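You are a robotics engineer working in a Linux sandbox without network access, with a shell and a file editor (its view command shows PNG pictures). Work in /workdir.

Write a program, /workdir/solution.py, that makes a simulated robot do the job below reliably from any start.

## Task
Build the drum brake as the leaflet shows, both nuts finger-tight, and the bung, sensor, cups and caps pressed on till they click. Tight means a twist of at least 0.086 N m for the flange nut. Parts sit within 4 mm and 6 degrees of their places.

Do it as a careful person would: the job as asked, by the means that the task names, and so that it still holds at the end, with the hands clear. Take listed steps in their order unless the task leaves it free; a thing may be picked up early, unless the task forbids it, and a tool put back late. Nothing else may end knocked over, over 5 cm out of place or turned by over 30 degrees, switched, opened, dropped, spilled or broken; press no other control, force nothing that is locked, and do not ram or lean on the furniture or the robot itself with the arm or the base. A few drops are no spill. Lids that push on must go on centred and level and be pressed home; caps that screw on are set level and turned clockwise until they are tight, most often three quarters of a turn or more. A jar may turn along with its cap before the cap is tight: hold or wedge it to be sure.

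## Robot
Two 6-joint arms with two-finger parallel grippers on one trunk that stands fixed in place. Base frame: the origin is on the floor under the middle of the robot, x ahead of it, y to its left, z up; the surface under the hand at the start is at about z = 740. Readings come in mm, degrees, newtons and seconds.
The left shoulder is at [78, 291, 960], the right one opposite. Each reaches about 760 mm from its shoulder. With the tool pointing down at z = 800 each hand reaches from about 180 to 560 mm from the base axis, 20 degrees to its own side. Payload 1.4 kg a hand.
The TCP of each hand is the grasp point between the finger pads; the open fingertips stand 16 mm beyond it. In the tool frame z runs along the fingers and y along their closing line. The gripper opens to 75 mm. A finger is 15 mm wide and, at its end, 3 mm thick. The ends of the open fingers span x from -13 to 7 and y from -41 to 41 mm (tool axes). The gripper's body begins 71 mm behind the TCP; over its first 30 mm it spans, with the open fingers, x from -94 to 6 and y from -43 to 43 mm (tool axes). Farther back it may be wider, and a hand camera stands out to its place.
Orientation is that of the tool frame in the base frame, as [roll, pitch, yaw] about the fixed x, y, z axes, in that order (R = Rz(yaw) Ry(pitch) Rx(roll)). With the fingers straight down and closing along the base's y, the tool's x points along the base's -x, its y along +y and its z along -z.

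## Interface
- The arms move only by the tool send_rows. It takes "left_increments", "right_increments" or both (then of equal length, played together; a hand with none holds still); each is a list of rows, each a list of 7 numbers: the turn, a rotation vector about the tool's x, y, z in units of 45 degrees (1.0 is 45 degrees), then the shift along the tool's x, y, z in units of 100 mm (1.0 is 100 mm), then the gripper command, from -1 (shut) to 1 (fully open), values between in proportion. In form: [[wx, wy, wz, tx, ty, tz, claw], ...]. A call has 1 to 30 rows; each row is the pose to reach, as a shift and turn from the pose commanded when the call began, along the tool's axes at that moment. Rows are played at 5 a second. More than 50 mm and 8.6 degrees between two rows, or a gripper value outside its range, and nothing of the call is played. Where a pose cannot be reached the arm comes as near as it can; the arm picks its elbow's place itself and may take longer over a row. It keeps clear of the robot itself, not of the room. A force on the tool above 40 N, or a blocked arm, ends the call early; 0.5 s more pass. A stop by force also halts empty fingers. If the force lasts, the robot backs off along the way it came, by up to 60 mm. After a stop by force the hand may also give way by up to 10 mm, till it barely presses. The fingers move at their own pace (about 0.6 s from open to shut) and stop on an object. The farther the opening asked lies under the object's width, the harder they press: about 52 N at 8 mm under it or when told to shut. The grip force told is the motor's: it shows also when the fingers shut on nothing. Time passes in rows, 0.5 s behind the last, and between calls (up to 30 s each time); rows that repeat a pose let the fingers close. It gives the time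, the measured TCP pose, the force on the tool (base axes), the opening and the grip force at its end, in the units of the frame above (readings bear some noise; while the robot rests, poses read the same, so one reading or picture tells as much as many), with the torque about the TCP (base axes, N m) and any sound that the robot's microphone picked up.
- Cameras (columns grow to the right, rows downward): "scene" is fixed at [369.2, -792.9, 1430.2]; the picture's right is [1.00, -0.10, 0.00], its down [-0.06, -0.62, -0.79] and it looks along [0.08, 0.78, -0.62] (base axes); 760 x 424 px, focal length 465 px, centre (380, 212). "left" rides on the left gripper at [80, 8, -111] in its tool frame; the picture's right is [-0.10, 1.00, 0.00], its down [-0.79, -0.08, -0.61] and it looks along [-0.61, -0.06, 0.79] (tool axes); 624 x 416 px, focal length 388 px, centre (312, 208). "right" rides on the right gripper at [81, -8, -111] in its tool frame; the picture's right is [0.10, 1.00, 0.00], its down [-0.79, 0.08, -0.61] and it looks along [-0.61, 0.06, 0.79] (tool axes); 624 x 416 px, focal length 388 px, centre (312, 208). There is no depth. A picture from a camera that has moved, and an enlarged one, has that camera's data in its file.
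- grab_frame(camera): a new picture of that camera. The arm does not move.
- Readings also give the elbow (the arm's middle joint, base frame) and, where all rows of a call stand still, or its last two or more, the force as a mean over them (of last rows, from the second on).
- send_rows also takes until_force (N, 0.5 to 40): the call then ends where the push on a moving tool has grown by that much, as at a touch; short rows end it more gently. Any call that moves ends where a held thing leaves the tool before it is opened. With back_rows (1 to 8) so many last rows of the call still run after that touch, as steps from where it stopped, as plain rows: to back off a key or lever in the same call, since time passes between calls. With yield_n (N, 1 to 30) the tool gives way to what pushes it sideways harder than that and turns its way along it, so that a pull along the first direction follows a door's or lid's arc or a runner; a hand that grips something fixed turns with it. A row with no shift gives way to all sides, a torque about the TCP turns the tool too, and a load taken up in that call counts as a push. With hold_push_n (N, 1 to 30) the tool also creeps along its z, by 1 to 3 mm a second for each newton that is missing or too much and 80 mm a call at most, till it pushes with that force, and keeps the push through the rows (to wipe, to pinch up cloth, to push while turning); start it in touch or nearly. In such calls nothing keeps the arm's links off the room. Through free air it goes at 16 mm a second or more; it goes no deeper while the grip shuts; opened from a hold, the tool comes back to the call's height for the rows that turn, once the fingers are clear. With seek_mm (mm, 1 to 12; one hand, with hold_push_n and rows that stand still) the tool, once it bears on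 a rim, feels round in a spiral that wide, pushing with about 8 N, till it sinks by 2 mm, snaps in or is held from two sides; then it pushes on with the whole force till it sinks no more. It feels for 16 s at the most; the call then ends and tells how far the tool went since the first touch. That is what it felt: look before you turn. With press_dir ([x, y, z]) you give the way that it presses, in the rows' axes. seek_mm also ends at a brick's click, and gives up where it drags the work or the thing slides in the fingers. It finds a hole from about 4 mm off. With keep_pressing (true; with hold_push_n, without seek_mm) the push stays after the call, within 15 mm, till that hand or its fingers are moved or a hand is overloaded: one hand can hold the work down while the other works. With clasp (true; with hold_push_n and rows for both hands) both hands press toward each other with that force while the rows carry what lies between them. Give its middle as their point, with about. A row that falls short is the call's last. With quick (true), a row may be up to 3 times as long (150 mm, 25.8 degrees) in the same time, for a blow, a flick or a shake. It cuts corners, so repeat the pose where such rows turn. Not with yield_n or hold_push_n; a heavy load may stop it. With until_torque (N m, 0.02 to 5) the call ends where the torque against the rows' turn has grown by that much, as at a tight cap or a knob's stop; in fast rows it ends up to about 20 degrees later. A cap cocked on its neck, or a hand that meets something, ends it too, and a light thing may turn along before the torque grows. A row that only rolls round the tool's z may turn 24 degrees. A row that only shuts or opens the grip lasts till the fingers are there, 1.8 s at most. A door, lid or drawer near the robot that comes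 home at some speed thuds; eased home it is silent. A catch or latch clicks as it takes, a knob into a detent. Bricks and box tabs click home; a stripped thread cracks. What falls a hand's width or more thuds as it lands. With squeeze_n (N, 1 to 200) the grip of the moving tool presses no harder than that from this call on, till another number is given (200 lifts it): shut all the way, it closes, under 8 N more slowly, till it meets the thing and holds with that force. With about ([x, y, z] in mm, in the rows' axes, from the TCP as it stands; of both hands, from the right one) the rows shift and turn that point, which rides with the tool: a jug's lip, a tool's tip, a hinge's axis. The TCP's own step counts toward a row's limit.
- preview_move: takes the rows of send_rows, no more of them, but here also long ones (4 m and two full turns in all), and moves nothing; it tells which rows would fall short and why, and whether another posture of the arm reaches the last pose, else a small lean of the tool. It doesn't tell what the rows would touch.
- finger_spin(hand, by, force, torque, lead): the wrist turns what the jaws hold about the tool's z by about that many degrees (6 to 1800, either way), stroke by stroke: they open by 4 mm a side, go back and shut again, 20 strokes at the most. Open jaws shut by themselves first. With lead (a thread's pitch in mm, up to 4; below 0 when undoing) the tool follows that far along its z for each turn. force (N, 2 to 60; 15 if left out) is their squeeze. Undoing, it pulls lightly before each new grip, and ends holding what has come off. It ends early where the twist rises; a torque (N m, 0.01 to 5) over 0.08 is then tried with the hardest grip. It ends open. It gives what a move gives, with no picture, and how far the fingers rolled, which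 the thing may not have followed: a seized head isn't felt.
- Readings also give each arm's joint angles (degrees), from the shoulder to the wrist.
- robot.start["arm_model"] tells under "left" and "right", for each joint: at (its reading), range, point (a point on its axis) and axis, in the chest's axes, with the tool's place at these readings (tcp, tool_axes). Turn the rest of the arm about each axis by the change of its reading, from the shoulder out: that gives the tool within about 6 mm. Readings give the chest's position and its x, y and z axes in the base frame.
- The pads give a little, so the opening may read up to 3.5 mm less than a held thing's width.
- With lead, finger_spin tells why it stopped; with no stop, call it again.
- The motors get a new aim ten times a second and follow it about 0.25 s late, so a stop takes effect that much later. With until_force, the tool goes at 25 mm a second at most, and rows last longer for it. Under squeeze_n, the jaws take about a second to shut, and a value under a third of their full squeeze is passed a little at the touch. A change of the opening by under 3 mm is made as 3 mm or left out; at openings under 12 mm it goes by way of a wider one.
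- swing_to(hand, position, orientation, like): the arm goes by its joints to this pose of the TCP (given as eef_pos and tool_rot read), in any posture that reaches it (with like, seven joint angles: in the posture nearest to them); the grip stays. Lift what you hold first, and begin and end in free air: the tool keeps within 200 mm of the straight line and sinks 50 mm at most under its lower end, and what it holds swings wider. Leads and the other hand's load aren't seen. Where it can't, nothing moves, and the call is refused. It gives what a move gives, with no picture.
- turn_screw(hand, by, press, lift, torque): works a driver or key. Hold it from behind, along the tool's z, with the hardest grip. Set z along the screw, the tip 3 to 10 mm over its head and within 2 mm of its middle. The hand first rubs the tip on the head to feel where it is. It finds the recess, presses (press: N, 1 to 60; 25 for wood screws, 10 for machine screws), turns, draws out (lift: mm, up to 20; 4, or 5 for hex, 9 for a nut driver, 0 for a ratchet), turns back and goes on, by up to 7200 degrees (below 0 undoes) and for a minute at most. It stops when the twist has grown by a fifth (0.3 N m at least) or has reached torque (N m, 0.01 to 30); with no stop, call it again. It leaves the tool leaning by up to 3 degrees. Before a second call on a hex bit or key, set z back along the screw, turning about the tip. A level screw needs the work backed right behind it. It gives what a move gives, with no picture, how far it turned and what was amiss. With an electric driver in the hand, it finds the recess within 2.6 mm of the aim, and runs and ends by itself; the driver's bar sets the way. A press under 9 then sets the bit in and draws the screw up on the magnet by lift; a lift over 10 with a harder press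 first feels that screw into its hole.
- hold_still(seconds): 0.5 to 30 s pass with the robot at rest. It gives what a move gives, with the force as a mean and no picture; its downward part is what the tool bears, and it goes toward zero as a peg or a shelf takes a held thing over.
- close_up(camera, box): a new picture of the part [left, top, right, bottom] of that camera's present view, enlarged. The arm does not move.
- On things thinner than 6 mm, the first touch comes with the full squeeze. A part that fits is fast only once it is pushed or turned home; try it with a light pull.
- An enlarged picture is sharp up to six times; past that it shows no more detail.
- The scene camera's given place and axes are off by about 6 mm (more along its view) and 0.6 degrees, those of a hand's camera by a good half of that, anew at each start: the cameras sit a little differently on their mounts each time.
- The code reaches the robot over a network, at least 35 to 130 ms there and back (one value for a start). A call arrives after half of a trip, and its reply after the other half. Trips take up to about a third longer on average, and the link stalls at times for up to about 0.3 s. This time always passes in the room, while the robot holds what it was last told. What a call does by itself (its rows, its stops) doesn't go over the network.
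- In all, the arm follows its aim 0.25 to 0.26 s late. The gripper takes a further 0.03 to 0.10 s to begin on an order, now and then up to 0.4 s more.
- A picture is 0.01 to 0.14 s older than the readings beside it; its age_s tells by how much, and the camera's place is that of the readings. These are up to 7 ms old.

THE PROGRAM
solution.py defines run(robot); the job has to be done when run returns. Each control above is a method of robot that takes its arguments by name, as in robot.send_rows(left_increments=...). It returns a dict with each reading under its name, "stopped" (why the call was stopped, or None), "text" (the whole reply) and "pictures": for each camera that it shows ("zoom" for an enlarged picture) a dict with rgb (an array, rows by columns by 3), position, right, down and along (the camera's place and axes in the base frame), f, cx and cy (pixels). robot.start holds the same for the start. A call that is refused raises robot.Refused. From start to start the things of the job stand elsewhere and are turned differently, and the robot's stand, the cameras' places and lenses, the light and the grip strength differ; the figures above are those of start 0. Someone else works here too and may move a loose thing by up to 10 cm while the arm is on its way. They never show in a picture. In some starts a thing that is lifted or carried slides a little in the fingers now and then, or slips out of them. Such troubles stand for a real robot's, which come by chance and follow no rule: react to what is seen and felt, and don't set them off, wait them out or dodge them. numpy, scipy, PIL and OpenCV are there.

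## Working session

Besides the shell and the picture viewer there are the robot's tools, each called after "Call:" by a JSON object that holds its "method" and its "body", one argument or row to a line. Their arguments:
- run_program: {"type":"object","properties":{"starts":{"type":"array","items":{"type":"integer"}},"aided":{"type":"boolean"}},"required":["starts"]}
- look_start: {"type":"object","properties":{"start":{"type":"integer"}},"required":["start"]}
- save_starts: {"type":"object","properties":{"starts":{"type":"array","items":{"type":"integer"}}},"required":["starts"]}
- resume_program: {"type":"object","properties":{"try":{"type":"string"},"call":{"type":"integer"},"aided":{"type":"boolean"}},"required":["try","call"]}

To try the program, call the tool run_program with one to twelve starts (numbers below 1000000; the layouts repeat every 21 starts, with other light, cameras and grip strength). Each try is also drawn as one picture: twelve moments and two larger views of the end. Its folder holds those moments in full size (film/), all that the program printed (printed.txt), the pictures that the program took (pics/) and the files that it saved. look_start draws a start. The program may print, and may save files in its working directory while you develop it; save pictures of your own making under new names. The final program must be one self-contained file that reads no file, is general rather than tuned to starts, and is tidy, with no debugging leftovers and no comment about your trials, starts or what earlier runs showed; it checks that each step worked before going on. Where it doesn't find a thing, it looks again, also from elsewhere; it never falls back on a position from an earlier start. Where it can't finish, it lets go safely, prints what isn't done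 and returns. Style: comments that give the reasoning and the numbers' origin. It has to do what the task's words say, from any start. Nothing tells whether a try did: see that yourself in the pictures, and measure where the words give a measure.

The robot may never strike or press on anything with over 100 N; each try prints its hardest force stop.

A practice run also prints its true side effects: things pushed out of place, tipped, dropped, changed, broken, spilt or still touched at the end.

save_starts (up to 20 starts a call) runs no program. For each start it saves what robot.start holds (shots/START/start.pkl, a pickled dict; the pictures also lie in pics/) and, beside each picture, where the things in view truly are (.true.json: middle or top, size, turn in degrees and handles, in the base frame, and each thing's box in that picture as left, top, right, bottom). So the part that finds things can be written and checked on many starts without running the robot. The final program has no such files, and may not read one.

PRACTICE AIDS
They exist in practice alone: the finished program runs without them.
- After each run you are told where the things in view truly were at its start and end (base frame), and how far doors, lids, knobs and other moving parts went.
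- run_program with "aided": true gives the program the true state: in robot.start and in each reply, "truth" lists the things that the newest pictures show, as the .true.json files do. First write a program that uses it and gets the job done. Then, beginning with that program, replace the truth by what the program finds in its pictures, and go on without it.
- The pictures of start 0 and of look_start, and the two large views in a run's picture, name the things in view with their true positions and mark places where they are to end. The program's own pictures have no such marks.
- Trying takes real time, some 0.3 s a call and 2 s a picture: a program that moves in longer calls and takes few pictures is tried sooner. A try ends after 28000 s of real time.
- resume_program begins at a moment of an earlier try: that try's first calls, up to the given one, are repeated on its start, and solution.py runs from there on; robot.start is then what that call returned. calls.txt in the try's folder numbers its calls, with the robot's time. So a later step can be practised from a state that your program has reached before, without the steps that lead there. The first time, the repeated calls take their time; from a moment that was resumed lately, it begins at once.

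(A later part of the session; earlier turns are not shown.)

```bash
cd /workdir/dev; wc -l src/*; cat src/10_geo.py src/20_parts.py
```

```text
   218 src/10_geo.py
   234 src/20_parts.py
   288 src/30_vision.py
   363 src/40_arm.py
   248 src/50_scene.py
   160 src/55_find.py
   263 src/60_plan.py
   417 src/70_job.py
  2191 total
"""Builds the drum brake of the leaflet with two soft arms and their hand cameras.

The arms' readings are off by millimetres and degrees, while the parts fit their pins within a millimetre. So every
part is known by its shape, and its pose is measured by fitting the shape's edges to the hand cameras' pictures. One
Kalman filter holds the parts' poses together with the arms' errors. Each part is then picked with a grasp that is
planned for both ends of its way, steered over its seat by eye, lowered, pressed or screwed home, and checked.

Lengths are in mm, angles in degrees, forces in N. Poses are 4 x 4 matrices.
"""
from contextlib import suppress
from dataclasses import dataclass, field, replace
from functools import cached_property, lru_cache
from itertools import product

import cv2
import numpy as np
from scipy.linalg import block_diag
from scipy.spatial import ConvexHull, Delaunay, KDTree
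from scipy.spatial.transform import Rotation

# ---------------------------------------------------------------- poses

UP = np.array([0.0, 0.0, 1.0])


def turn(x=0.0, y=0.0, z=0.0):
    """The pose that turns by a rotation vector."""
    pose = np.eye(4)
    pose[:3, :3] = cv2.Rodrigues(np.radians([x, y, z], dtype=float))[0]
    return pose


def shift(x=0.0, y=0.0, z=0.0):
    pose = np.eye(4)
    pose[:3, 3] = x, y, z
    return pose


def inv(pose):
    back = np.eye(4)
    back[:3, :3] = pose[:3, :3].T
    back[:3, 3] = -pose[:3, :3].T @ pose[:3, 3]
    return back


def from_twist(twist):
    """A small motion, given as three shifts and a rotation vector, as a pose."""
    return shift(*twist[:3]) @ turn(*twist[3:])


def from_twists(twists):
    poses = np.tile(np.eye(4), (len(twists), 1, 1))
    poses[:, :3, :3] = Rotation.from_rotvec(twists[:, 3:], degrees=True).as_matrix()
    poses[:, :3, 3] = twists[:, :3]
    return poses


def to_twist(pose):
    return np.r_[pose[:3, 3], Rotation.from_matrix(pose[:3, :3]).as_rotvec(degrees=True)]


def carry(pose):
    """The 6 x 6 matrix that takes a twist from a pose's own frame into the frame that the pose is given in."""
    rot, out = pose[:3, :3], np.zeros((6, 6))
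    out[:3, :3] = out[3:, 3:] = rot
    out[:3, 3:] = np.cross(pose[:3, 3], rot, axisb=0, axisc=0) * np.pi / 180
    return out


def apply(pose, points):
    return np.asarray(points, float) @ pose[:3, :3].T + pose[:3, 3]


def norm(vectors):
    return np.sqrt(np.square(vectors).sum(-1))


def unit(vectors):
    return vectors / (norm(vectors)[..., None] + 1e-12)


def heading(pose):
    return np.degrees(np.arctan2(pose[1, 0], pose[0, 0]))


def lean(pose):
    """The angle between a pose's z axis and that of the frame it is given in."""
    return np.degrees(np.arccos(np.clip(pose[2, 2], -1, 1)))


def spread(*sigmas):
    return np.diag(np.square(np.array(sigmas, float)))


# ---------------------------------------------------------------- shapes

# Median colours in the hand cameras' pictures, scaled to this colour of the table. Bare metal mirrors whatever is
# around it, so it may be of any brightness.
COLOURS = dict(table=(190, 185, 160), dark=(50, 50, 49), post=(24, 24, 22), light=(128, 122, 98), grey=(111, 110, 107),
               web=(130, 132, 128), brown=(75, 64, 47), black=(34, 33, 30), finger=(45, 44, 38), purple=(84, 61, 96),
               yellow=(182, 154, 40), teal=(60, 122, 117), green=(46, 77, 45), red=(124, 47, 39), blue=(45, 69, 113),
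               tray=(59, 91, 130), orange=(192, 120, 51), brass=(150, 125, 50), metal=(150, 148, 135))
TOLERANCES = dict(table=0.045, metal=0.11)   # of the hue, where it doesn't go with the colour's strength
PAINTS = list(COLOURS)
PALETTE = np.array(list(COLOURS.values()), float)


class Shape:
    """Triangles, which hide things, and line pieces, which may show as edges.

    A line has the normals of the two faces beside it if it shows only as an outline, and zeros if it is a crease."""

    def __init__(self, triangles, paints, lines, normals):
        self.triangles, self.paints, self.lines, self.normals = triangles, paints, lines, normals

    def __add__(self, other):
        return Shape(*(np.concatenate([getattr(self, name), getattr(other, name)])
                       for name in ("triangles", "paints", "lines", "normals")))

    def __radd__(self, zero):
        return self

    def at(self, pose):
        return Shape(apply(pose, self.triangles), self.paints, apply(pose, self.lines), self.normals @ pose[:3, :3].T)

    def mirrored(self):
        flip = np.array([1.0, -1.0, 1.0])
        return Shape((self.triangles * flip)[:, ::-1], self.paints, self.lines * flip, self.normals * flip)

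    def plain(self):
        """The same solid without edges to look for."""
        return Shape(self.triangles, self.paints, self.lines[:0], self.normals[:0])

    @cached_property
    def corners(self):
        points = self.triangles.reshape(-1, 3)
        return points[ConvexHull(points).vertices]

    @cached_property
    def cloud(self):
        """Points all over the surface, about 2 mm apart."""
        steps = np.ceil(norm(self.triangles - np.roll(self.triangles, 1, 1)).max(1) / 2).astype(int)
        points = []
        for count in np.unique(steps[steps > 0]):
            shares = np.array([(i, j, count - i - j) for i in range(count + 1) for j in range(count + 1 - i)]) / count
            points.append((shares @ self.triangles[steps == count]).reshape(-1, 3))
        points = np.concatenate(points)
        return points[np.unique(np.round(points / 2) @ (1e6, 1e3, 1), return_index=True)[1]]


def loft(rings, paint, creases=None):
    """The skin over a stack of closed rings of points, anticlockwise seen from above and listed upwards.

    There is one paint, or one for each band between two rings; creases names the rings that show as edges."""
    rings = np.asarray(rings, float)
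    ahead = np.roll(rings, -1, 1)
    a, b, c, d = rings[:-1], ahead[:-1], ahead[1:], rings[1:]
    normal = unit(np.cross(c - a, d - b))
    beside = np.stack([normal, np.roll(normal, 1, 1)], 2)
    beside[(beside[:, :, 0] * beside[:, :, 1]).sum(-1) < np.cos(np.radians(32))] = 0
    around = np.stack([rings, ahead], 2)[slice(None) if creases is None else list(creases)].reshape(-1, 2, 3)
    names = np.broadcast_to([PAINTS.index(name) for name in paint.split()], len(a))
    return Shape(np.stack([np.stack([a, b, c], 2), np.stack([a, c, d], 2)], 2).reshape(-1, 3, 3),
                 np.repeat(names, 2 * rings.shape[1]),
                 np.concatenate([around, np.stack([a, d], 2).reshape(-1, 2, 3)]),
                 np.concatenate([np.zeros_like(around), beside.reshape(-1, 2, 3)]))


def arc(radius, first=0.0, last=345.0, count=24, x=0.0, y=0.0):
    angles = np.radians(np.linspace(first, last, count))
    return np.c_[x + radius * np.cos(angles), y + radius * np.sin(angles)]


def level(outline, z):
    return np.c_[outline, np.full(len(outline), z)]


def lathe(profile, paint, x=0.0, y=0.0, count=24, creases=None):
    """A turned piece. The profile of (radius, height) runs up the outside and down the inside."""
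    return loft([level(arc(r, 0, 360 - 360 / count, count, x, y), z) for r, z in profile], paint, creases)


def slab(outline, low, high, paint, holes=(), depths=None):
    """A flat piece with an anticlockwise outline and round holes (x, y, radius), whose depths may have another paint."""
    outline = np.asarray(outline, float)
    bores = [arc(r, x=x, y=y) for x, y, r in holes]
    walls = loft([level(outline, low), level(outline, high)], paint)
    for hole in holes:
        walls += (lathe([(hole[2], high), (hole[2], low), (0, low)], depths, *hole[:2], creases=(0,)) if depths
                  else lathe([(hole[2], high), (hole[2], low)], paint, *hole[:2]))
    # Points along the long sides keep the triangles of the faces inside the outline.
    sides = [np.linspace(a, b, int(norm(b - a) / 10) + 1, endpoint=False)
             for a, b in zip(outline, np.roll(outline, -1, 0))]
    points = np.concatenate(sides + bores)
    faces = points[Delaunay(points).simplices]
    faces = faces[[cv2.pointPolygonTest(outline.astype(np.float32), tuple(middle), False) > 0
                   and all(norm(middle - (x, y)) > r for x, y, r in holes) for middle in faces.mean(1)]]
    faces = np.concatenate([np.insert(faces, 2, high, 2), np.insert(faces[:, ::-1], 2, low, 2)])
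    return walls + Shape(faces, np.full(len(faces), PAINTS.index(paint)), walls.lines[:0], walls.normals[:0])


def oblong(length, width, corner=0.0, x=0.0, y=0.0):
    """The outline of a rectangle, with round corners if wanted."""
    return np.concatenate([arc(corner, 90 * k, 90 * k + 90, 5 if corner else 1,
                               x + sx * (length / 2 - corner), y + sy * (width / 2 - corner))
                           for k, (sx, sy) in enumerate([(1, 1), (-1, 1), (-1, -1), (1, -1)])])


def band(inner, outer, first, last, low, high, paint):
    """A curved wall between two radii and two angles."""
    section = np.array([(inner, low), (inner, high), (outer, high), (outer, low)], float)
    angles = np.linspace(first, last, 25)
    rings = [apply(turn(z=angle), np.insert(section, 1, 0, 1)) for angle in angles]
    return loft([np.tile(rings[0].mean(0), (4, 1))] + rings + [np.tile(rings[-1].mean(0), (4, 1))], paint, (1, -2))


def pin(x, y, radius, low, high):
    return lathe([(radius, low), (radius, high - 1.1), (radius - 1.1, high), (0, high)], "metal", x, y, 18)


# ---------------------------------------------------------------- the brake's parts
# All sizes were measured in enlarged pictures of the parts, the seats in the leaflet's drawings. The plate's frame
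# has its origin in the middle of the plate's floor and its x axis towards the wheel cylinder's socket.

TABLE = 740.0            # the table's height, as the task gives it
FLOOR = TABLE + 28.0     # the plate's floor, on its pedestal
RAILS = TABLE + 13.0     # the top of the rails that flat parts lie on in the tray
ALONG_Y = turn(x=-90)    # lays a turned piece down


def shade(radius):
    """The darkness at the bottom of a deep hole."""
    return lathe([(radius, 0.8), (0, 0.8)], "dark").plain()


def dish_shape():
    return (lathe([(113, -5.3), (113, 8.2), (110.7, 8.2), (110.7, 0), (0, 0)], "post dark post dark", count=72)
            + lathe([(15.7, 0), (15.7, 4.3), (0, 4.3)], "metal light", count=36))


def plate_shape():
    shape = dish_shape()
    for x, y, outer, inner, top in ((-27, 29, 11, 7.15, 12.2), (-24, -22, 10, 6.2, 6.2)):
        shape += lathe([(outer, 0), (outer, top - 0.5), (outer - 0.5, top), (inner + 1.25, top), (inner, top - 1.25),
                        (inner, 0)], "dark light light light dark", x, y, creases=(1, 4))
    side = pin(-78, 15, 4, 0, 37) + pin(0, 79, 2.5, 0, 41)
    for x, y in ((-77, 34), (-12, 62), (72, 48)):
        side += lathe([(4.8, 0), (4.8, 14), (3.8, 15), (0, 15)], "post post dark", x, y, 18, (0, 2))
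    outer, inner = oblong(33, 35, x=72), oblong(26.8, 28.8, x=72)
    socket = loft([level(outer, 0), level(outer, 6), level(inner, 6), level(inner, 0)], "dark light dark", (1, 2))
    pedestal = slab(oblong(84, 254), -28, -22, "grey") + sum(
        lathe([(7, -22), (7, -16), (0, -16)], "metal", x, y, 6) for x in (-31, 31) for y in (-115, 115))
    return shape + side + side.mirrored() + socket + pedestal.plain()


def tray_shape():
    return slab(oblong(194, 120), 0, 3, "tray") + sum(
        slab(oblong(192, 5, y=y), 3, 13, "tray") for y in (-56.5, -14, 14, 56.5))


def cylinder_shape():
    end = [(0, -38), (4, -38), (5, -37), (5, -33), (9.9, -33), (13.6, -24), (13, -24)]
    body = lathe(end + [(r, -z) for r, z in end[::-1]],
                 "metal metal metal black black black grey black black black metal metal metal",
                 count=32, creases=(1, 4, 5, 8, 9, 12))
    return body.at(shift(z=20.4) @ ALONG_Y) + slab(oblong(26, 28, 1), 0, 10, "grey")


def shoe_shape(third_pin):
    """A shoe as it sits on the plate's left side."""
    inner = [(-68, 25.2), (-62, 34), (-45, 36), (-28, 46), (0, 52), (26, 48), (42, 42), (60, 39.1)]
    return (slab(np.r_[arc(93.5, 25.2, 164.2, 25), inner], 15, 18, "web", [(0, 79, 3.15)])
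            + band(93.5, 95.5, 32.2, 147.8, 0, 33, "web") + band(95.5, 100, 35, 145, 1, 32, "brown")
            + pin(48, 60, 3, 18, 30.5) + pin(-57, 44, 3, 18, 29.5) + pin(*third_pin, 3, 18, 26.5))


def nut_shape():
    hexagon = [level(arc(r / np.cos(np.pi / 6), 0, 300, 6), z) for r, z in ((6.4, 1.6), (6.4, 11.4), (6, 11.8), (3.4, 11.8))]
    return (lathe([(4.3, 0), (8.25, 0), (8.25, 1.6), (6.4, 3)], "metal", creases=(0, 1, 2)) + loft(hexagon, "metal", (1, 2))
            + lathe([(4.8, 11.8), (4.3, 11.8), (4.3, 0)], "metal", creases=(1,)) + shade(4.3))


def pawl_shape():
    outline = np.r_[arc(7.45, -78, 102, 7, 48, 60), [(29.9, 64.6)], arc(6.1, 60, 215, 6, 16, 66), [(11.6, 58), (7.7, 51.2)],
                    arc(4.4, 180, 360, 7, 12.1, 27.2), [(16.4, 48.5), (19.4, 53.7), (24.6, 50.4), (28.3, 49.6)]]
    return slab(outline, 0, 3, "orange", [(48, 60, 3.5), (16, 66, 3.5)]) + pin(28, 57, 3, 3, 15)


def lever_shape():
    outline = np.r_[arc(7.4, -94, 86, 7, 48, -60), [(30, -50), (-28.6, -47)], arc(7.3, 50, 230, 7, -41, -44),
                    [(-36.5, -59.8), (-32.4, -61.6), (29.3, -64.8)]]
    return (slab(outline, 0, 3, "brass", [(48, -60, 3.5), (-32, -54, 3.5)]) + pin(28, -57, 3, 3, 15)
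            + slab(oblong(10, 2.4, 0, -41.3, -41), 3, 13.5, "brass"))


def strut_shape():
    fork = slab([(7, 44.2), (7, 64), (3.9, 64), (3.9, 52.4), (-3.9, 52.4), (-3.9, 64), (-7, 64), (-7, 44.2)], 0, 8, "metal")
    rod = (lathe([(4, -44.2), (4, 44.2)], "metal", creases=())
           + lathe([(4, 24), (9.5, 24), (9.5, 28), (4, 28)], "brass", creases=(1, 2)))
    return rod.at(shift(z=4) @ ALONG_Y) + fork + fork.at(turn(z=180))


def spring_shape(span, coil, paint):
    """A return spring: a close-wound coil between two eyes of round wire."""
    wire = np.insert(arc(1.1, 330, 0, 12, 5.4, 1.1), 1, 0, 1)
    end = (loft([apply(shift(y=span / 2) @ turn(z=angle), wire) for angle in range(0, 361, 20)], paint, ())
           + lathe([(1.1, coil / 2), (1.1, span / 2 - 5.4)], paint, count=12, creases=()).at(shift(z=1.1) @ ALONG_Y))
    body = lathe([(0, -coil / 2), (5.55, -coil / 2), (5.55, coil / 2), (0, coil / 2)], paint, creases=(1, 2))
    return body.at(shift(z=6) @ ALONG_Y) + end + end.mirrored()


@dataclass
class Grip:
    """A way to hold a part, in the part's frame."""
    point: tuple            # midway between the pads
    yaw: float              # 0 closes along y
    width: float
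    sink: float             # how far the fingertips reach below the point
    swings: tuple = (0,)    # turns out of the level that the closing line may take, on a round bar
    cost: float = 0.0       # how much less welcome it is than the best grip


@dataclass(eq=False)
class Kind:
    """One sort of part. Its own frame has its origin on the underside, and the plate's axes when it is seated."""
    name: str
    shape: Shape
    paint: str              # the colour to look for
    symmetry: int = 1       # equal poses in one turn; 0 if it is round
    seats: list = field(default_factory=list)
    travel: float = 0.0     # how far above the seat it first meets its pin or hole
    grips: list = field(default_factory=list)
    tows: list = field(default_factory=list)   # grips that do only for sliding it over the table
    rights: list = field(default_factory=list)   # grips for when it has tipped over, if they are other ones
    clicks: bool = False
    screws: bool = False
    spots: tuple = (None,)  # where that colour may show, if not in the middle
    in_tray: bool = False
    pegs: tuple = ()        # the pins of other parts that it goes onto: their kind, and x and y in the plate's frame
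    drop: float = 0.0       # how far above the seat it is let go
    rolls: tuple = ()       # the turns about its y axis at which it may come to rest after a fall
    error: float = 0.06     # how far its true outline may lie from the shape's
    highest: float = 3.2    # how high it may seem on its seat; one that is caught on a pin or rim is mostly 6 mm high

    @cached_property
    def middle(self):
        return (self.shape.corners.min(0) + self.shape.corners.max(0)) / 2

    @cached_property
    def size(self):
        return norm(self.shape.corners - self.middle).max()

    @property
    def fastens(self):
        return self.clicks or self.screws

    def rest(self, height, x=0, y=0):
        """Its pose on a level when it is tipped about its axes by these angles."""
        return shift(z=height - apply(turn(x, y), self.shape.corners)[:, 2].min()) @ turn(x, y)

    def turns(self, step=15):
        """The turns that leave it looking the same."""
        return [turn(z=angle) for angle in np.arange(0, 360, 360 / self.symmetry if self.symmetry else step)]


def in_place(name, shape, paint, origin, **more):
    """A kind whose shape is given in the plate's frame."""
    return Kind(name, shape.at(shift(-origin[0], -origin[1])), paint, 1, [origin], **more)


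def rim_grips(side):
    return [Grip((96.75 * np.cos(np.radians(angle)), side * (96.75 * np.sin(np.radians(angle)) - 70), 27),
                 side * (angle - 90), 6.5, 7, cost=abs(angle - 90) / 15) for angle in range(70, 111, 10)]


def pin_grips(x, y):
    return [Grip((x, y, 10), yaw, 6, 5) for yaw in range(0, 180, 15)]


def bar_grips(z, width, sink, places, swings):
    return [Grip((0, y, z), 90, width, sink, swings, abs(y) / 15) for y in places]


def eye_grips(span):
    return [Grip((0, span / 2, 1.1), yaw, 13, 1.3) for yaw in range(0, 360, 15)]


ROLLS = (30, 60, 90, 120, 150, 180)   # half of them will do for a part whose two faces are alike
DISH = Kind("plate's round outline", dish_shape(), "dark", 0)
PLATE = Kind("backing plate", plate_shape(), "dark")
TRAY = Kind("tray", tray_shape(), "tray", 2)
SENSOR = Kind("sensor", lathe([(0, 0), (7, 0), (7, 10), (9.5, 10), (9.5, 25), (8.5, 26), (5, 26), (5, 33.5), (4.4, 34.1), (0, 34.1)],
                              "black black purple purple purple purple metal metal metal", creases=(1, 3, 4, 5, 7, 8)),
              "purple", 0, [(-27, 29, 2)], 10, [Grip((0, 0, 21), 0, 19, 6)], clicks=True, rolls=ROLLS)
BUNG = Kind("bung", lathe([(0, 0), (6, 0), (6, 5.2), (9, 5.2), (9, 13.4), (7.5, 15.9), (0, 15.9)], "yellow", creases=(3, 4, 5)),
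            "yellow", 0, [(-24, -22, 2)], 4.2, [Grip((0, 0, 11), 0, 18, 4)], clicks=True, rolls=ROLLS)
BLOCK = Kind("anchor block", slab(oblong(20, 48, 3), 0, 18, "grey", [(0, 15, 4.3), (0, -15, 4.3)], "dark"), "grey", 2,
             [(-78, 0, 0)], 37, [Grip((0, 0, 12), 90, 20, 7), Grip((0, 0, 12), 0, 48, 7, cost=0.5)], rolls=ROLLS[:3])
# Seated, it seems 0.5 mm low; with one edge of its foot on the socket's rim, it is only 2 mm higher.
CYLINDER = Kind("wheel cylinder", cylinder_shape(), "grey", 2, [(72, 0, 0)], 4.5,
                bar_grips(20.4, 26, 4.5, (0,), (-20, -10, 0, 10, 20)), rolls=(90, 135, 180), highest=0.5,
                rights=bar_grips(20.4, 26, 3, (-23, 23), range(-180, 180, 10)))   # beside the foot
LEADING = in_place("leading shoe", shoe_shape((16, 66)), "brown", (0, 70, 0), travel=26, grips=rim_grips(1),
                   spots=level(arc(98, 55, 125, 3, y=-70), 26))
TRAILING = in_place("trailing shoe", shoe_shape((-32, 54)).mirrored(), "brown", (0, -70, 0), travel=26,
                    grips=rim_grips(-1), spots=level(arc(98, -55, -125, 3, y=70), 26))
COVER = Kind("cover plate", slab(oblong(22, 68, 6), 0, 3, "brass", [(0, 15, 4.5), (0, -15, 4.5)]), "brass", 2,
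             [(-78, 0, 18)], 19, [Grip((0, 0, 1.5), 90, 22, 4), Grip((0, 0, 1.5), 0, 68, 4, cost=1),
                                  Grip((0, 0, 1.5), 90, 22, 1.5, cost=4)], in_tray=True, drop=3.5)
NUT = Kind("flange nut", nut_shape(), "metal", 6, [(-78, 15, 21), (-78, -15, 21)], 16, [Grip((0, 0, 8.5), 0, 13, 3.5)],
           screws=True, drop=6.5, rolls=ROLLS, highest=9)   # it stands 6.5 mm high on its stud's thread
# A coil, drawn as a tube. It has 4 mm of play on its pin at y = 79, and settles about 1 mm outwards when it is let go.
GREEN = Kind("hold-down spring", lathe([(8.3, 0.8), (8.3, 13.2), (6.6, 13.2), (6.6, 0.8)], "green") + shade(6.6), "green", 0,
             [(0, 78, 18), (0, -78, 18)], 23, [Grip((0, 0, 8), 0, 16.6, 4)], drop=2, rolls=ROLLS[:3], error=0.6)
CUP = Kind("spring cup", lathe([(2.8, 0), (10.6, 0), (10.6, 2.7), (10.6, 9.1), (9.4, 9.1), (9.4, 4), (3.8, 4), (2.8, 3.2), (2.8, 0)],
                               "metal", count=32, creases=range(2, 9)),
           "metal", 0, [(0, 79, 32), (0, -79, 32)], 9, [Grip((0, 0, 5.5), 0, 21.2, 3.7)], clicks=True, rolls=ROLLS)
PAWL = in_place("pawl", pawl_shape(), "orange", (28, 57, 18), travel=12.5, grips=pin_grips(0, 0), in_tray=True,
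                pegs=((LEADING, 48, 60), (LEADING, 16, 66)))
LEVER = in_place("handbrake lever", lever_shape(), "brass", (8, -56, 18), travel=12.5, grips=pin_grips(20, -1), in_tray=True,
                 pegs=((TRAILING, 48, -60), (TRAILING, -32, -54)))
STRUT = Kind("strut", strut_shape(), "brass", 1, [(28, 0, 21)], 12, bar_grips(4, 8, 5, (-10, 0), (-24, -12, 0, 12, 24)),
             spots=((0, 26, 6),), in_tray=True, pegs=((PAWL, 28, 57), (LEVER, 28, -57)), rolls=ROLLS[:3])
RED = Kind("red spring", spring_shape(120, 62, "red"), "red", 2, [(48, 0, 21)], 9.5,
           bar_grips(6, 11.8, 4, (0,), (-12, 0, 12)) + [Grip((0, 0, 7), 0, 64, 4, cost=2)], eye_grips(120),
           pegs=((LEADING, 48, 60), (TRAILING, 48, -60)), rolls=ROLLS)
BLUE = Kind("blue spring", spring_shape(88, 44, "blue"), "blue", 2, [(-57, 0, 18)], 11.5,
            bar_grips(6, 11.8, 4, (0,), (-12, 0, 12)) + [Grip((0, 0, 7), 0, 46, 4, cost=2)], eye_grips(88),
            pegs=((LEADING, -57, 44), (TRAILING, -57, -44)), rolls=ROLLS)
CAP = Kind("pivot cap", lathe([(0, 7), (3.1, 7), (3.1, 0), (7, 0), (7, 9), (6, 10), (0, 10)], "black black teal teal teal teal",
                              creases=(2, 3, 4, 5)),
           "teal", 0, [(48, 60, 23.2), (48, -60, 23.2)], 7.3, [Grip((0, 0, 6), 0, 14, 3.5)], clicks=True, pegs=RED.pegs, rolls=ROLLS)

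# The leaflet's order.
STEPS = [SENSOR, BUNG, BLOCK, CYLINDER, LEADING, TRAILING, COVER, NUT, GREEN, CUP, PAWL, LEVER, STRUT, RED, BLUE, CAP]

# ---------------------------------------------------------------- the hand, in the tool's frame

# Sections through a finger, measured in the hand cameras' pictures: z, x of its front and back, and the distance of its
# outer and inner face from the pad's plane.
FINGER = np.array([(-68, 9.7, -94, 21.5, 2.2), (-52, 9.7, -78, 21.5, 2.2), (-28, 6.8, -46.9, 14.9, 2.4),
                   (-10.5, 6.8, -27.9, 7.5, 0.8), (14.5, 6.7, -6.8, 3.05, 0), (16, 6.8, -4.3, 2.75, 0)])
FINGER_RINGS = np.array([[(front, inner, z), (front, outer, z), (back, outer, z), (back, inner, z)]
                         for z, front, back, outer, inner in FINGER])
FINGER_SHAPE = loft(FINGER_RINGS, "finger", (5,))
BODY_SHAPE = slab(oblong(102, 130, x=-43), -90, -57, "finger").plain()


@lru_cache(maxsize=8)
def hand_shape(width):
    finger = FINGER_SHAPE.at(shift(y=width / 2))
    return finger + finger.mirrored() + BODY_SHAPE
```

```bash
cd /workdir/dev; cat src/30_vision.py
```

```text
# ---------------------------------------------------------------- seeing a shape in a picture

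class Picture:
    """One picture, for things given in its camera's frame. White is the table's colour as this camera shows it."""

    def __init__(self, data, white):
        self.rgb, self.white = np.asarray(data["rgb"]), white
        self.focal, self.centre = data["f"], np.array([data["cx"], data["cy"]]) - 0.5
        self.size = np.array(self.rgb.shape[1::-1])
        self.layers = {}

    def project(self, points):
        return points[..., :2] / np.maximum(points[..., 2:], 1.0) * self.focal + self.centre

    def rays(self, pixels):
        return np.insert((np.asarray(pixels, float) - self.centre) / self.focal, 2, 1.0, -1)

    def holds(self, pixels, margin=0):
        return ((pixels > margin) & (pixels < self.size - 1 - margin)).all(-1)

    def layer(self, key, make):
        if key not in self.layers:
            self.layers[key] = make()
        return self.layers[key]

    def smooth(self, blur):
        return self.layer(("smooth", blur), lambda: cv2.GaussianBlur(self.rgb.astype(np.float32), (0, 0), blur))

    def slopes(self, blur):
        """The colours' relative change across the blur's width, to the right and downwards."""
        return self.layer(("slopes", blur), lambda: [
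            cv2.Sobel(np.log(self.smooth(blur) + 25), -1, *way, scale=blur / 4) for way in ((1, 0), (0, 1))])

    def likeness(self, paint):
        """How much each pixel looks like a paint, from 0 to 1. Shadows change the brightness far more than the hue."""
        def make():
            wanted = np.log(np.add(COLOURS[paint], 8) / np.add(COLOURS["table"], 8))
            miss = self.layer("log", lambda: np.log((self.smooth(0.7) + 8) / (self.white + 8))) - wanted
            bright = miss.mean(2)
            hue = norm(miss - bright[..., None]) / TOLERANCES.get(paint, 0.025 + 0.27 * norm(wanted - wanted.mean()))
            return np.exp(-0.5 * (hue ** 2 + (bright / (2 if paint == "metal" else 0.45)) ** 2)).astype(np.float32)
        return self.layer(paint, make)

    def covered(self, shape):
        """The pixels that a shape covers."""
        mask = np.zeros(self.rgb.shape[:2], np.uint8)
        for triangle in np.clip(self.project(shape.triangles), -9000, 9000).round().astype(np.int32):
            cv2.fillConvexPoly(mask, triangle, 1)
        return mask


def sample(layer, pixels):
    """A layer's values at rows of pixels."""
    return cv2.remap(layer, pixels.astype(np.float32), None, cv2.INTER_LINEAR, borderMode=cv2.BORDER_REPLICATE)


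def first_hit(picture, solid, pixels, ground):
    """Depth and paint of the nearest face behind each pixel; the ground's paint where there is none."""
    tri = solid.triangles
    keep = ((np.cross(tri[:, 1] - tri[:, 0], tri[:, 2] - tri[:, 0]) * tri[:, 0]).sum(1) < -1e-6) & (tri[..., 2].min(1) > 5)
    tri, paints = tri[keep], solid.paints[keep]
    corner = picture.project(tri)
    low, high = corner.min(1), corner.max(1)
    # Pair each triangle with the pixels in its range of columns, then weed the pairs out.
    order = np.argsort(pixels[:, 0])
    first, last = (np.searchsorted(pixels[order, 0], side[:, 0]) for side in (low, high))
    face = np.repeat(np.arange(len(tri)), last - first)
    point = order[np.arange(len(face)) + np.repeat(last - np.cumsum(last - first), last - first)]
    keep = (pixels[point, 1] >= low[face, 1]) & (pixels[point, 1] <= high[face, 1])
    face, point = face[keep], point[keep]
    away = corner[face] - pixels[point, None]
    b, c = np.roll(away, -1, 1), np.roll(away, -2, 1)
    share = b[..., 0] * c[..., 1] - b[..., 1] * c[..., 0]
    share /= share.sum(1, keepdims=True) - 1e-12
    keep = (share > -1e-6).all(1)
    face, point = face[keep], point[keep]
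    found = 1 / (share[keep] / tri[face, :, 2]).sum(1)
    order = np.argsort(-found)
    depth, paint = np.full(len(pixels), 1e6), np.full(len(pixels), PAINTS.index(ground))
    depth[point[order]], paint[point[order]] = found[order], paints[face[order]]
    return depth, paint


class Edges:
    """Points along the edges of a shape that a picture should show, with the colour step expected across each."""

    def __init__(self, picture, shape, pose, others=None, most=500, ground="table"):
        seen = shape.at(pose)
        facing = (seen.normals * seen.lines[:, :1]).sum(-1)
        ends = picture.project(seen.lines)
        length = norm(ends[:, 1] - ends[:, 0])
        length *= (facing[:, 0] * facing[:, 1] <= 0) & (seen.lines[..., 2].min(1) > 20) & picture.holds(ends, -100).any(1)
        total = np.cumsum(length)
        self.gap = max(2.0, total[-1] / most)
        marks = np.arange(self.gap / 2, total[-1], self.gap)
        line = np.searchsorted(total, marks)
        along = seen.lines[line, 1] - seen.lines[line, 0]
        points = seen.lines[line, 1] - ((total[line] - marks) / length[line])[:, None] * along
        pixels = picture.project(points)
        normals = unit(ends[line, 1] - ends[line, 0])[:, ::-1] * (1, -1)
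        depth, paint = (a.reshape(3, -1) for a in first_hit(
            picture, seen if others is None else seen + others,
            np.concatenate([pixels - 1.2 * normals, pixels + 1.2 * normals, pixels]), ground))
        keep = picture.holds(pixels, 3) & (depth[2] > points[:, 2] - 0.4)
        if shape.paints[0] != PAINTS.index("finger"):
            keep &= (paint[:2] != PAINTS.index("finger")).all(0)
        self.picture, self.pixels, self.normals = picture, pixels[keep], normals[keep]
        self.points, self.tangents = apply(inv(pose), points[keep]), unit(along[keep]) @ pose[:3, :3]
        self.paints = paint[:2, keep].T
        # The colours that tell are its own and the ground's.
        own = np.isin(self.paints, shape.paints) & (np.abs(depth[:2] - points[:, 2]) < 4).T[keep]
        self.telling = own | (self.paints == PAINTS.index(ground))
        colours = np.log(PALETTE[self.paints] + 20)
        step = colours[:, 1] - colours[:, 0]
        self.steps = unit(step) * ((norm(step) > 0.6) & (self.paints != PAINTS.index("metal")).all(1))[:, None]

    def __len__(self):
        return len(self.points)

    def search(self, reach, blur):
        """The best few edge crossings within reach of each point: their offsets (pixels) and strengths (0 to 1)."""
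        strides = np.arange(-int(reach / blur) - 2, int(reach / blur) + 3) * blur
        grid = self.pixels[:, None] + strides[:, None] * self.normals[:, None]
        along = self.normals[:, None, ::-1] * (1.5 * blur, -1.5 * blur)
        colour = sum(sample(self.picture.smooth(blur), grid + k * along) for k in (-1, 0, 1)) / 3
        slope = (colour[:, 2:] - colour[:, :-2]) / (colour[:, 1:-1] + 25)
        score = np.where(self.steps.any(1)[:, None], (slope * self.steps[:, None]).sum(-1), norm(slope))
        before, here, after = score[:, :-2], score[:, 1:-1], score[:, 2:]
        offset = strides[2:-2] + blur * np.clip((before - after) / (2 * (before - 2 * here + after) - 1e-9), -0.5, 0.5)
        # Grain gives slopes of about 0.02, the weakest true edges 0.05, most of them 0.2 and more.
        strength = np.where((here > before) & (here >= after) & (here > 0.02), here ** 2 / (here ** 2 + 0.1 ** 2), 0)
        best = np.argsort(-strength, 1)[:, :5]
        self.offset, self.strength = (np.take_along_axis(a, best, 1) for a in (offset, strength))

    def slope(self, pose):
        """How the points move across their edges, in pixels, with a twist of the pose."""
        points = apply(pose, self.points)
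        pull = np.c_[self.normals, -(self.normals * points[:, :2]).sum(1) / points[:, 2]] * self.picture.focal / points[:, 2:]
        pull = pull @ pose[:3, :3]
        return np.c_[pull, np.cross(self.points, pull) * np.pi / 180]

    def match(self, pose, sigma):
        """How far each point lies from its likely crossing at this pose, and how sure that is."""
        moved = ((self.picture.project(apply(pose, self.points)) - self.pixels) * self.normals).sum(1)
        miss = self.offset - moved[:, None]
        weight = self.strength * np.exp(-0.5 * (miss / sigma) ** 2)
        total = weight.sum(1)
        return (weight * miss).sum(1) / (total + 1e-9), total / (total + 0.15)

    def alignment(self):
        """From -1 to 1, how well the picture's slopes run across the edges, however faint they are."""
        right, down = (sample(layer, self.pixels[None])[0] for layer in self.picture.slopes(1.0))
        x, y = self.normals.T[..., None]
        across, along = norm(right * x + down * y) ** 2, norm(right * y - down * x) ** 2
        return ((across - along) / (across + along + 0.03 ** 2)).mean()

    def agreement(self, picture, poses, blur, count, hidden=None):
        """For each of many poses, how well so many of the points meet the edges and colours that they should."""
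        chosen = np.linspace(0, len(self), min(count, len(self)), endpoint=False).astype(int)
        turned = poses[:, :3, :3].transpose(0, 2, 1).astype(np.float32)
        points = self.points[chosen].astype(np.float32) @ turned + poses[:, None, :3, 3].astype(np.float32)
        pixels = picture.project(points)
        ways = unit(picture.project(points + self.tangents[chosen].astype(np.float32) @ turned) - pixels)
        right, down = (sample(layer, pixels) for layer in picture.slopes(blur))
        across, along = right * ways[..., 1:] - down * ways[..., :1], right * ways[..., :1] + down * ways[..., 1:]
        steps = self.steps[chosen]
        score = np.where(steps.any(1), (across * steps).sum(-1), norm(across)) - 0.7 * norm(along)
        score = np.maximum(score / (np.abs(score) + 0.12), -0.2)
        for side, sign in enumerate((-2.0, 2.0)):
            paints, telling = self.paints[chosen, side], self.telling[chosen, side]
            for paint in set(paints[telling]):
                some = telling & (paints == paint)
                beside = pixels[:, some] + ways[:, some, ::-1] * (sign, -sign)
                score[:, some] += 0.5 * (sample(picture.likeness(PAINTS[paint]), beside) - 0.5)
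        seen = picture.holds(pixels, 2)
        if hidden is not None:
            seen &= sample(hidden, pixels) == 0
        return (score * seen).sum(1) / np.maximum(seen.sum(1), 0.8 * len(chosen))


@dataclass
class Fit:
    pose: np.ndarray
    information: np.ndarray   # about a twist of the pose, from this picture alone
    quality: float            # the share of the edges that were found
    edges: Edges

    def beats(self, other):
        """Whether it proves that the thing isn't where the other fit has it. A scrap of an outline fits in many places:
        the farther off, the better it has to fit, unless the colours agree as well."""
        edges, far = self.edges, norm(apply(self.pose - other.pose, self.edges.points)).mean()
        doubtful = edges.agreement(edges.picture, self.pose[None], 1.0, 200)[0] < 0.45
        return (self.quality > other.quality + 0.07 + doubtful * min(far / 40, 0.3)
                and len(edges) * edges.gap > 0.7 * len(other.edges) * other.edges.gap)


# Fixed draws from a normal distribution, to try out the poses that an estimate leaves open.
DRAWS = np.random.default_rng(0).standard_normal((1500, 6))


def fit_shape(picture, shape, pose, cov, others=None, ground="table"):
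    """Fits a shape's edges to a picture, starting from a pose with a covariance. None if it is out of sight."""
    prior, stiffness = pose, np.linalg.inv(cov)
    edges = Edges(picture, shape, pose, others, ground=ground)
    if len(edges) < 12:
        return None
    slope = edges.slope(pose)
    doubt = np.sqrt((slope @ cov * slope).sum(1).mean())
    # Where neighbouring edges could be mistaken for each other, first try many poses, in ever finer rounds.
    best, root, scale = np.zeros((1, 6)), np.linalg.cholesky(cov), 1.4
    while doubt * scale > 2:
        tries = best[np.arange(len(DRAWS)) % len(best)] + scale * DRAWS
        blur = float(np.clip(np.round(doubt * scale / 6), 1, 4))
        score = edges.agreement(picture, prior @ from_twists(tries @ root.T), blur, 70) - 0.004 * (tries ** 2).sum(1)
        best, scale = tries[np.argsort(-score)[:6]], scale / 3
        pose = prior @ from_twist(root @ best[0])
    for reach in (5, 3):
        if reach == 3 or pose is not prior:
            edges = Edges(picture, shape, pose, others, ground=ground)
        if len(edges) < 12:
            return None
        edges.search(1.5 * reach, 1.0)
        for sigma in np.geomspace(reach / 2, 0.9, 5):
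            (miss, weight), slope = edges.match(pose, sigma), edges.slope(pose)
            # Points that lie closer than 16 pixels share their errors.
            weight = weight * min(edges.gap / 16, 1) / sigma ** 2
            information = slope.T @ (slope * weight[:, None])
            pose = pose @ from_twist(np.linalg.solve(
                information + stiffness, slope.T @ (weight * miss) - stiffness @ to_twist(inv(prior) @ pose)))
    return Fit(pose, information, edges.match(pose, 1.0)[1].mean(), edges)


@lru_cache(maxsize=None)
def outline_from(kind, way, ground):
    """A kind's edges as they show from a direction in its own frame."""
    along = -unit(np.array(way, float))
    right = unit(np.cross(along, (0.6, 0.8, 0.01)))
    pose = shift(z=400)
    pose[:3, :3] = right, np.cross(along, right), along
    blank = Picture(dict(rgb=np.zeros((416, 624, 0)), f=600.0, cx=312, cy=208), None)
    return Edges(blank, kind.shape, pose, None, 200, ground)


def propose(picture, camera, kind, rest, ground, wanted, hidden, most, spot=None):
    """The likeliest poses of a part that rests like so on some level, with a spot of it over the wanted pixels."""
    spot = apply(rest, (0, 0, kind.shape.corners[:, 2].mean()) if spot is None else spot)
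    size = norm((apply(rest, kind.shape.corners) - spot)[:, :2]).max()
    pixel = (camera[2, 3] - spot[2]) / picture.focal
    # The steps shift its edges by no more than the blur's width.
    blur = 3 if kind is DISH else 2 if size > 20 else 1
    stride = blur + 1
    period = 360 if lean(rest) % 180 > 1 else 360 / kind.symmetry if kind.symmetry else 1
    yaws = np.linspace(0, period, int(np.ceil(np.radians(period) * size / pixel / (2 * stride))), endpoint=False)
    # Only the places where its colour shows best are tried.
    colour = picture.likeness(kind.paint) * (1 - picture.likeness("table")) * (hidden == 0)
    colour = cv2.blur(colour, (int(14 / pixel) | 1,) * 2) * wanted
    if kind.paint == "metal" and ground == "table":   # next to no colour at all, so the open table around it has to tell
        around = cv2.blur(np.maximum(picture.likeness("table"), hidden * 0.6), (int(50 / pixel) | 1,) * 2)
        colour *= around > 0.35
    colour = colour[::stride, ::stride]
    pixels = np.argwhere(colour > 0.03)[np.argsort(-colour[colour > 0.03])][:120000 // len(yaws), ::-1] * stride
    rays = picture.rays(pixels) @ camera[:3, :3].T
    places = camera[:3, 3] + rays * (spot[2] - camera[2, 3]) / rays[:, 2:]
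    if not len(places):
        return []
    turned = np.array([turn(z=yaw) @ shift(*-spot[:2]) @ rest for yaw in yaws])
    place, yaw = np.divmod(np.arange(len(places) * len(yaws)), len(yaws))
    # A few points weed out most poses; the rest get more.
    for count, share in ((10, 0.05), (60, 1.0)):
        poses = turned[yaw]
        poses[:, :2, 3] += places[place, :2]
        ways = np.round(2.5 * unit(((camera[:3, 3] - poses[:, :3, 3])[:, None] @ poses[:, :3, :3])[:, 0])).astype(int)
        keys, score = ways @ (100, 10, 1), np.zeros(len(poses))
        for key in np.unique(keys):
            group = np.flatnonzero(keys == key)
            edges = outline_from(kind, tuple(ways[group[0]]), ground)
            for some in np.array_split(group, len(group) * count // 50000 + 1):
                score[some] = edges.agreement(picture, inv(camera) @ poses[some], blur, count, hidden)
        best = np.argsort(-score)[:int(len(score) * share) + 300]
        place, yaw, poses, score = place[best], yaw[best], poses[best], score[best]
    found = []
    while len(score) and len(found) < most and score[0] > 0.15:
        found.append(poses[0].copy())
        apart = norm(places[place, :2] - places[place[0], :2]) > min(size, 15)
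        place, poses, score = place[apart], poses[apart], score[apart]
    return found
```

```bash
cd /workdir/dev; cat src/55_find.py
```

```text
# ---------------------------------------------------------------- searching

SURE = 0.68   # no false sighting scores this high
LIKELY = 0.6  # a sighting that scores less gets a picture of its own
# Points on the table to look at, as x and the distance from the middle line. The pictures overlap by a part's size.
NEAR_VIEWS = ((380, 40), (320, 250), (335, 400), (430, 250), (515, 250), (600, 250))
FAR_VIEWS = ((470, 430), (600, 430), (690, 250), (330, 100), (340, 500), (690, 430), (650, 0))
COUNTS = {kind: len(kind.seats) or 1 for kind in STEPS + [TRAY]}


def missing(found):
    """The kinds of which there are more than these things or sightings."""
    return [kind for kind, count in COUNTS.items() if sum(one.kind is kind for one in found) < count]


def choose(sightings, things=()):
    """The best sightings that get in the way neither of each other nor of known things, as far as their kinds are missing."""
    def worth(one):
        """A true thing shows at the same place from elsewhere, too."""
        again = [other.score for other in sightings
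                 if other.kind is one.kind and other.view != one.view and norm(other.middle - one.middle) < 12]
        return one.score + 0.15 * max(again, default=0)

    def rivals(one, other):
        """Parts are laid out apart, but one that has fallen may lie on another."""
        alike, apart = one.kind.paint == other.kind.paint, norm(other.middle - one.middle)
        if TRAY in (one.kind, other.kind) or not alike and (one.rough or one.kind.in_tray != other.kind.in_tray):
            return False
        return apart < (50 if alike and min(one.kind.size, other.kind.size) > 60 else 12 if other.view == one.view else 20)

    def in_turn(ranked):
        chosen = [Sighting(thing.kind, thing.pose, 1, -1) for thing in things if thing.kind in COUNTS]
        for one in ranked:
            if one.kind in missing(chosen) and not any(rivals(one, other) for other in chosen):
                chosen.append(one)
        return [one for one in chosen if one.view >= 0]

    ranked = sorted((one for one in sightings if one.score > 0.35), key=worth, reverse=True)
    best = in_turn(ranked)
    # Each shoe is nearly the other one turned round, so they are also tried the other way round.
    swapped = [in_turn([other for other in ranked if other.kind is not one.kind or not rivals(one, other)])
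               for one in best if one.kind in (LEADING, TRAILING)]
    return max([best] + swapped, key=lambda chosen: sum(map(worth, chosen)))


class Finder:
    """Takes the hand cameras round to find things."""

    def __init__(self, scene):
        self.scene = scene
        self.mirages = []   # the kinds and places of things that weren't there on a closer look
        self.clues = {}     # by kind, where one went missing and whether it may have fallen

    def views(self, points):
        middle = self.scene.plate.pose[1, 3] / 2
        return [(arm, np.array([x, middle + np.copysign(y, AXES[arm.side][1]), TABLE]))
                for arm in self.scene.arms[::-1] for x, y in points]

    def nearest(self, point):
        """The arm for a look at a point; rather the one that is at work."""
        return min(self.scene.arms, key=lambda arm: norm((point - AXES[arm.side])[:2]) - 60 * (arm is self.scene.arm))

    def face(self, arm, *view):
        """Brings an arm's camera to a viewpoint, if it can."""
        goal = self.scene.viewpoint(arm, *view)
        if goal is None:
            return False
        self.scene.use(arm)
        return arm.travel(goal)

    def find_plate(self):
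        """Finds the plate, which stands ahead of the robot. Seen from three sides, it also tells each arm's errors."""
        scene, ahead = self.scene, [(520, 20), (460, 200), (460, -160), (620, 20), (420, 20)]
        for x, y in ahead:
            arm = scene.arms[y < 0]
            if not scene.plate and self.face(arm, np.array([x, y, FLOOR]), 330, 0, 0, 0, 0.17):
                picture = arm.picture()
                scene.find_plate(arm, picture)
        if not scene.plate:
            raise Mishap("the backing plate is nowhere to be seen")
        scene.measure(scene.arm, picture, scene.plate)
        views = [(arm, distance, tilt, side * sideways, side * roll) for arm, side in zip(scene.arms, (1, -1))
                 for distance, tilt, sideways, roll in ((330, 0, 0, 0), (270, -10, 0, 50), (270, 15, 15, -40))]
        for arm, *view in views[1:]:
            if self.face(arm, scene.plate.pose[:3, 3], *view, 0.17):
                scene.look(arm, [scene.plate])

    def sight(self, arm, point, kinds, fallen=False):
        """Sightings of these kinds round a point. What is small and faint is looked for in enlarged pictures."""
        scene = self.scene
        if not kinds or not self.face(arm, point, 290):
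            return []
        picture = arm.picture()
        scene.measure(arm, picture, scene.plate)
        found = scene.search(arm, picture, [kind for kind in kinds if kind not in (NUT, CUP)], fallen)
        faint = [kind for kind in kinds if kind in (NUT, GREEN, CUP)]
        for box in ([0, 0, 330, 220], [294, 0, 624, 220]) if faint else ():
            found += scene.search(arm, arm.picture(box), faint, fallen)
        for one in found:
            one.score -= 0.2 * sum(kind is one.kind and norm(middle - one.middle) < 15 for kind, middle in self.mirages)
        if fallen:   # only a closer look tells which way up it lies
            found = [close for one in choose(found, scene.things) for close in
                     scene.search(arm, arm.picture_of(apply(one.place, one.kind.shape.corners)), [one.kind], True, one.middle)]
        return found

    def take(self, one):
        return self.scene.add(one.kind, one.place, *((4, 4, 4, 8, 8, 8) if one.rough else (4, 4, 0.3, 0.2, 0.2, 3)))

    def survey(self):
        """Looks the table over till all is surely found, and takes the likeliest sightings for true."""
        sightings, seen_again = [], []

        def unsure():
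            return missing([one for one in choose(sightings) if one.score > SURE])

        for view in self.views(NEAR_VIEWS):
            sightings += self.sight(*view, unsure())
        for one in sorted(choose(sightings), key=lambda one: -one.middle[1]):
            if one.score < LIKELY and all(norm(one.middle - point) > 60 for point in seen_again):
                seen_again.append(one.middle)
                sightings += self.sight(self.nearest(one.middle), one.middle, unsure())
        for one in choose(sightings):
            self.take(one)

    def inspect(self, thing, maybe=()):
        """Measures a thing from two sides. Tells how well it fits."""
        arm = self.nearest(thing.middle)
        return np.mean([self.scene.look(arm, [self.scene.plate, thing], thing.corners, maybe)
                        for sideways in (-15, 15) if self.face(arm, thing.middle, 250, 10, sideways)] or 0)

    def confirm(self, thing, maybe):
        """Gives a thing up unless it stands a close look."""
        if self.inspect(thing, maybe) > SEEN:
            return True
        self.mirages.append((thing.kind, thing.middle))
        self.scene.things.remove(thing)
        return False

    def lose(self, thing, fallen):
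        """Gives up where a thing was believed to be. If it lay in the tray, it may have gone with the tray."""
        self.clues[thing.kind] = thing.middle, fallen
        with_tray = thing.kind.in_tray and not fallen
        self.scene.things = [one for one in self.scene.things if one is not thing and not
                             (with_tray and not one.seat and (one.kind.in_tray or one.kind is TRAY))]

    def look_for(self, kind):
        """Searches round the point where a part went missing, then all over the table. Tells whether it found one."""
        scene = self.scene
        point, fell = self.clues.pop(kind, (np.array([400, 0, TABLE]), False))
        arm, point = self.nearest(point), np.r_[point[:2], TABLE]
        near = [(arm, point + step * unit((point - AXES[arm.side]) * (1, 1, 0))) for step in (-20, -85, 45)]
        far = sorted(self.views(NEAR_VIEWS + FAR_VIEWS), key=lambda view: (view[0] is not arm, norm(view[1] - point)))
        for views, fallen in product((near, far), sorted({fell, True})):
            for view in views:
                found = choose(self.sight(*view, [kind] if fallen else missing(scene.things), fallen), scene.things)
                if kind in [one.kind for one in found if self.confirm(self.take(one), SLID if one.rough else NUDGED)]:
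                    return True
        return False
```

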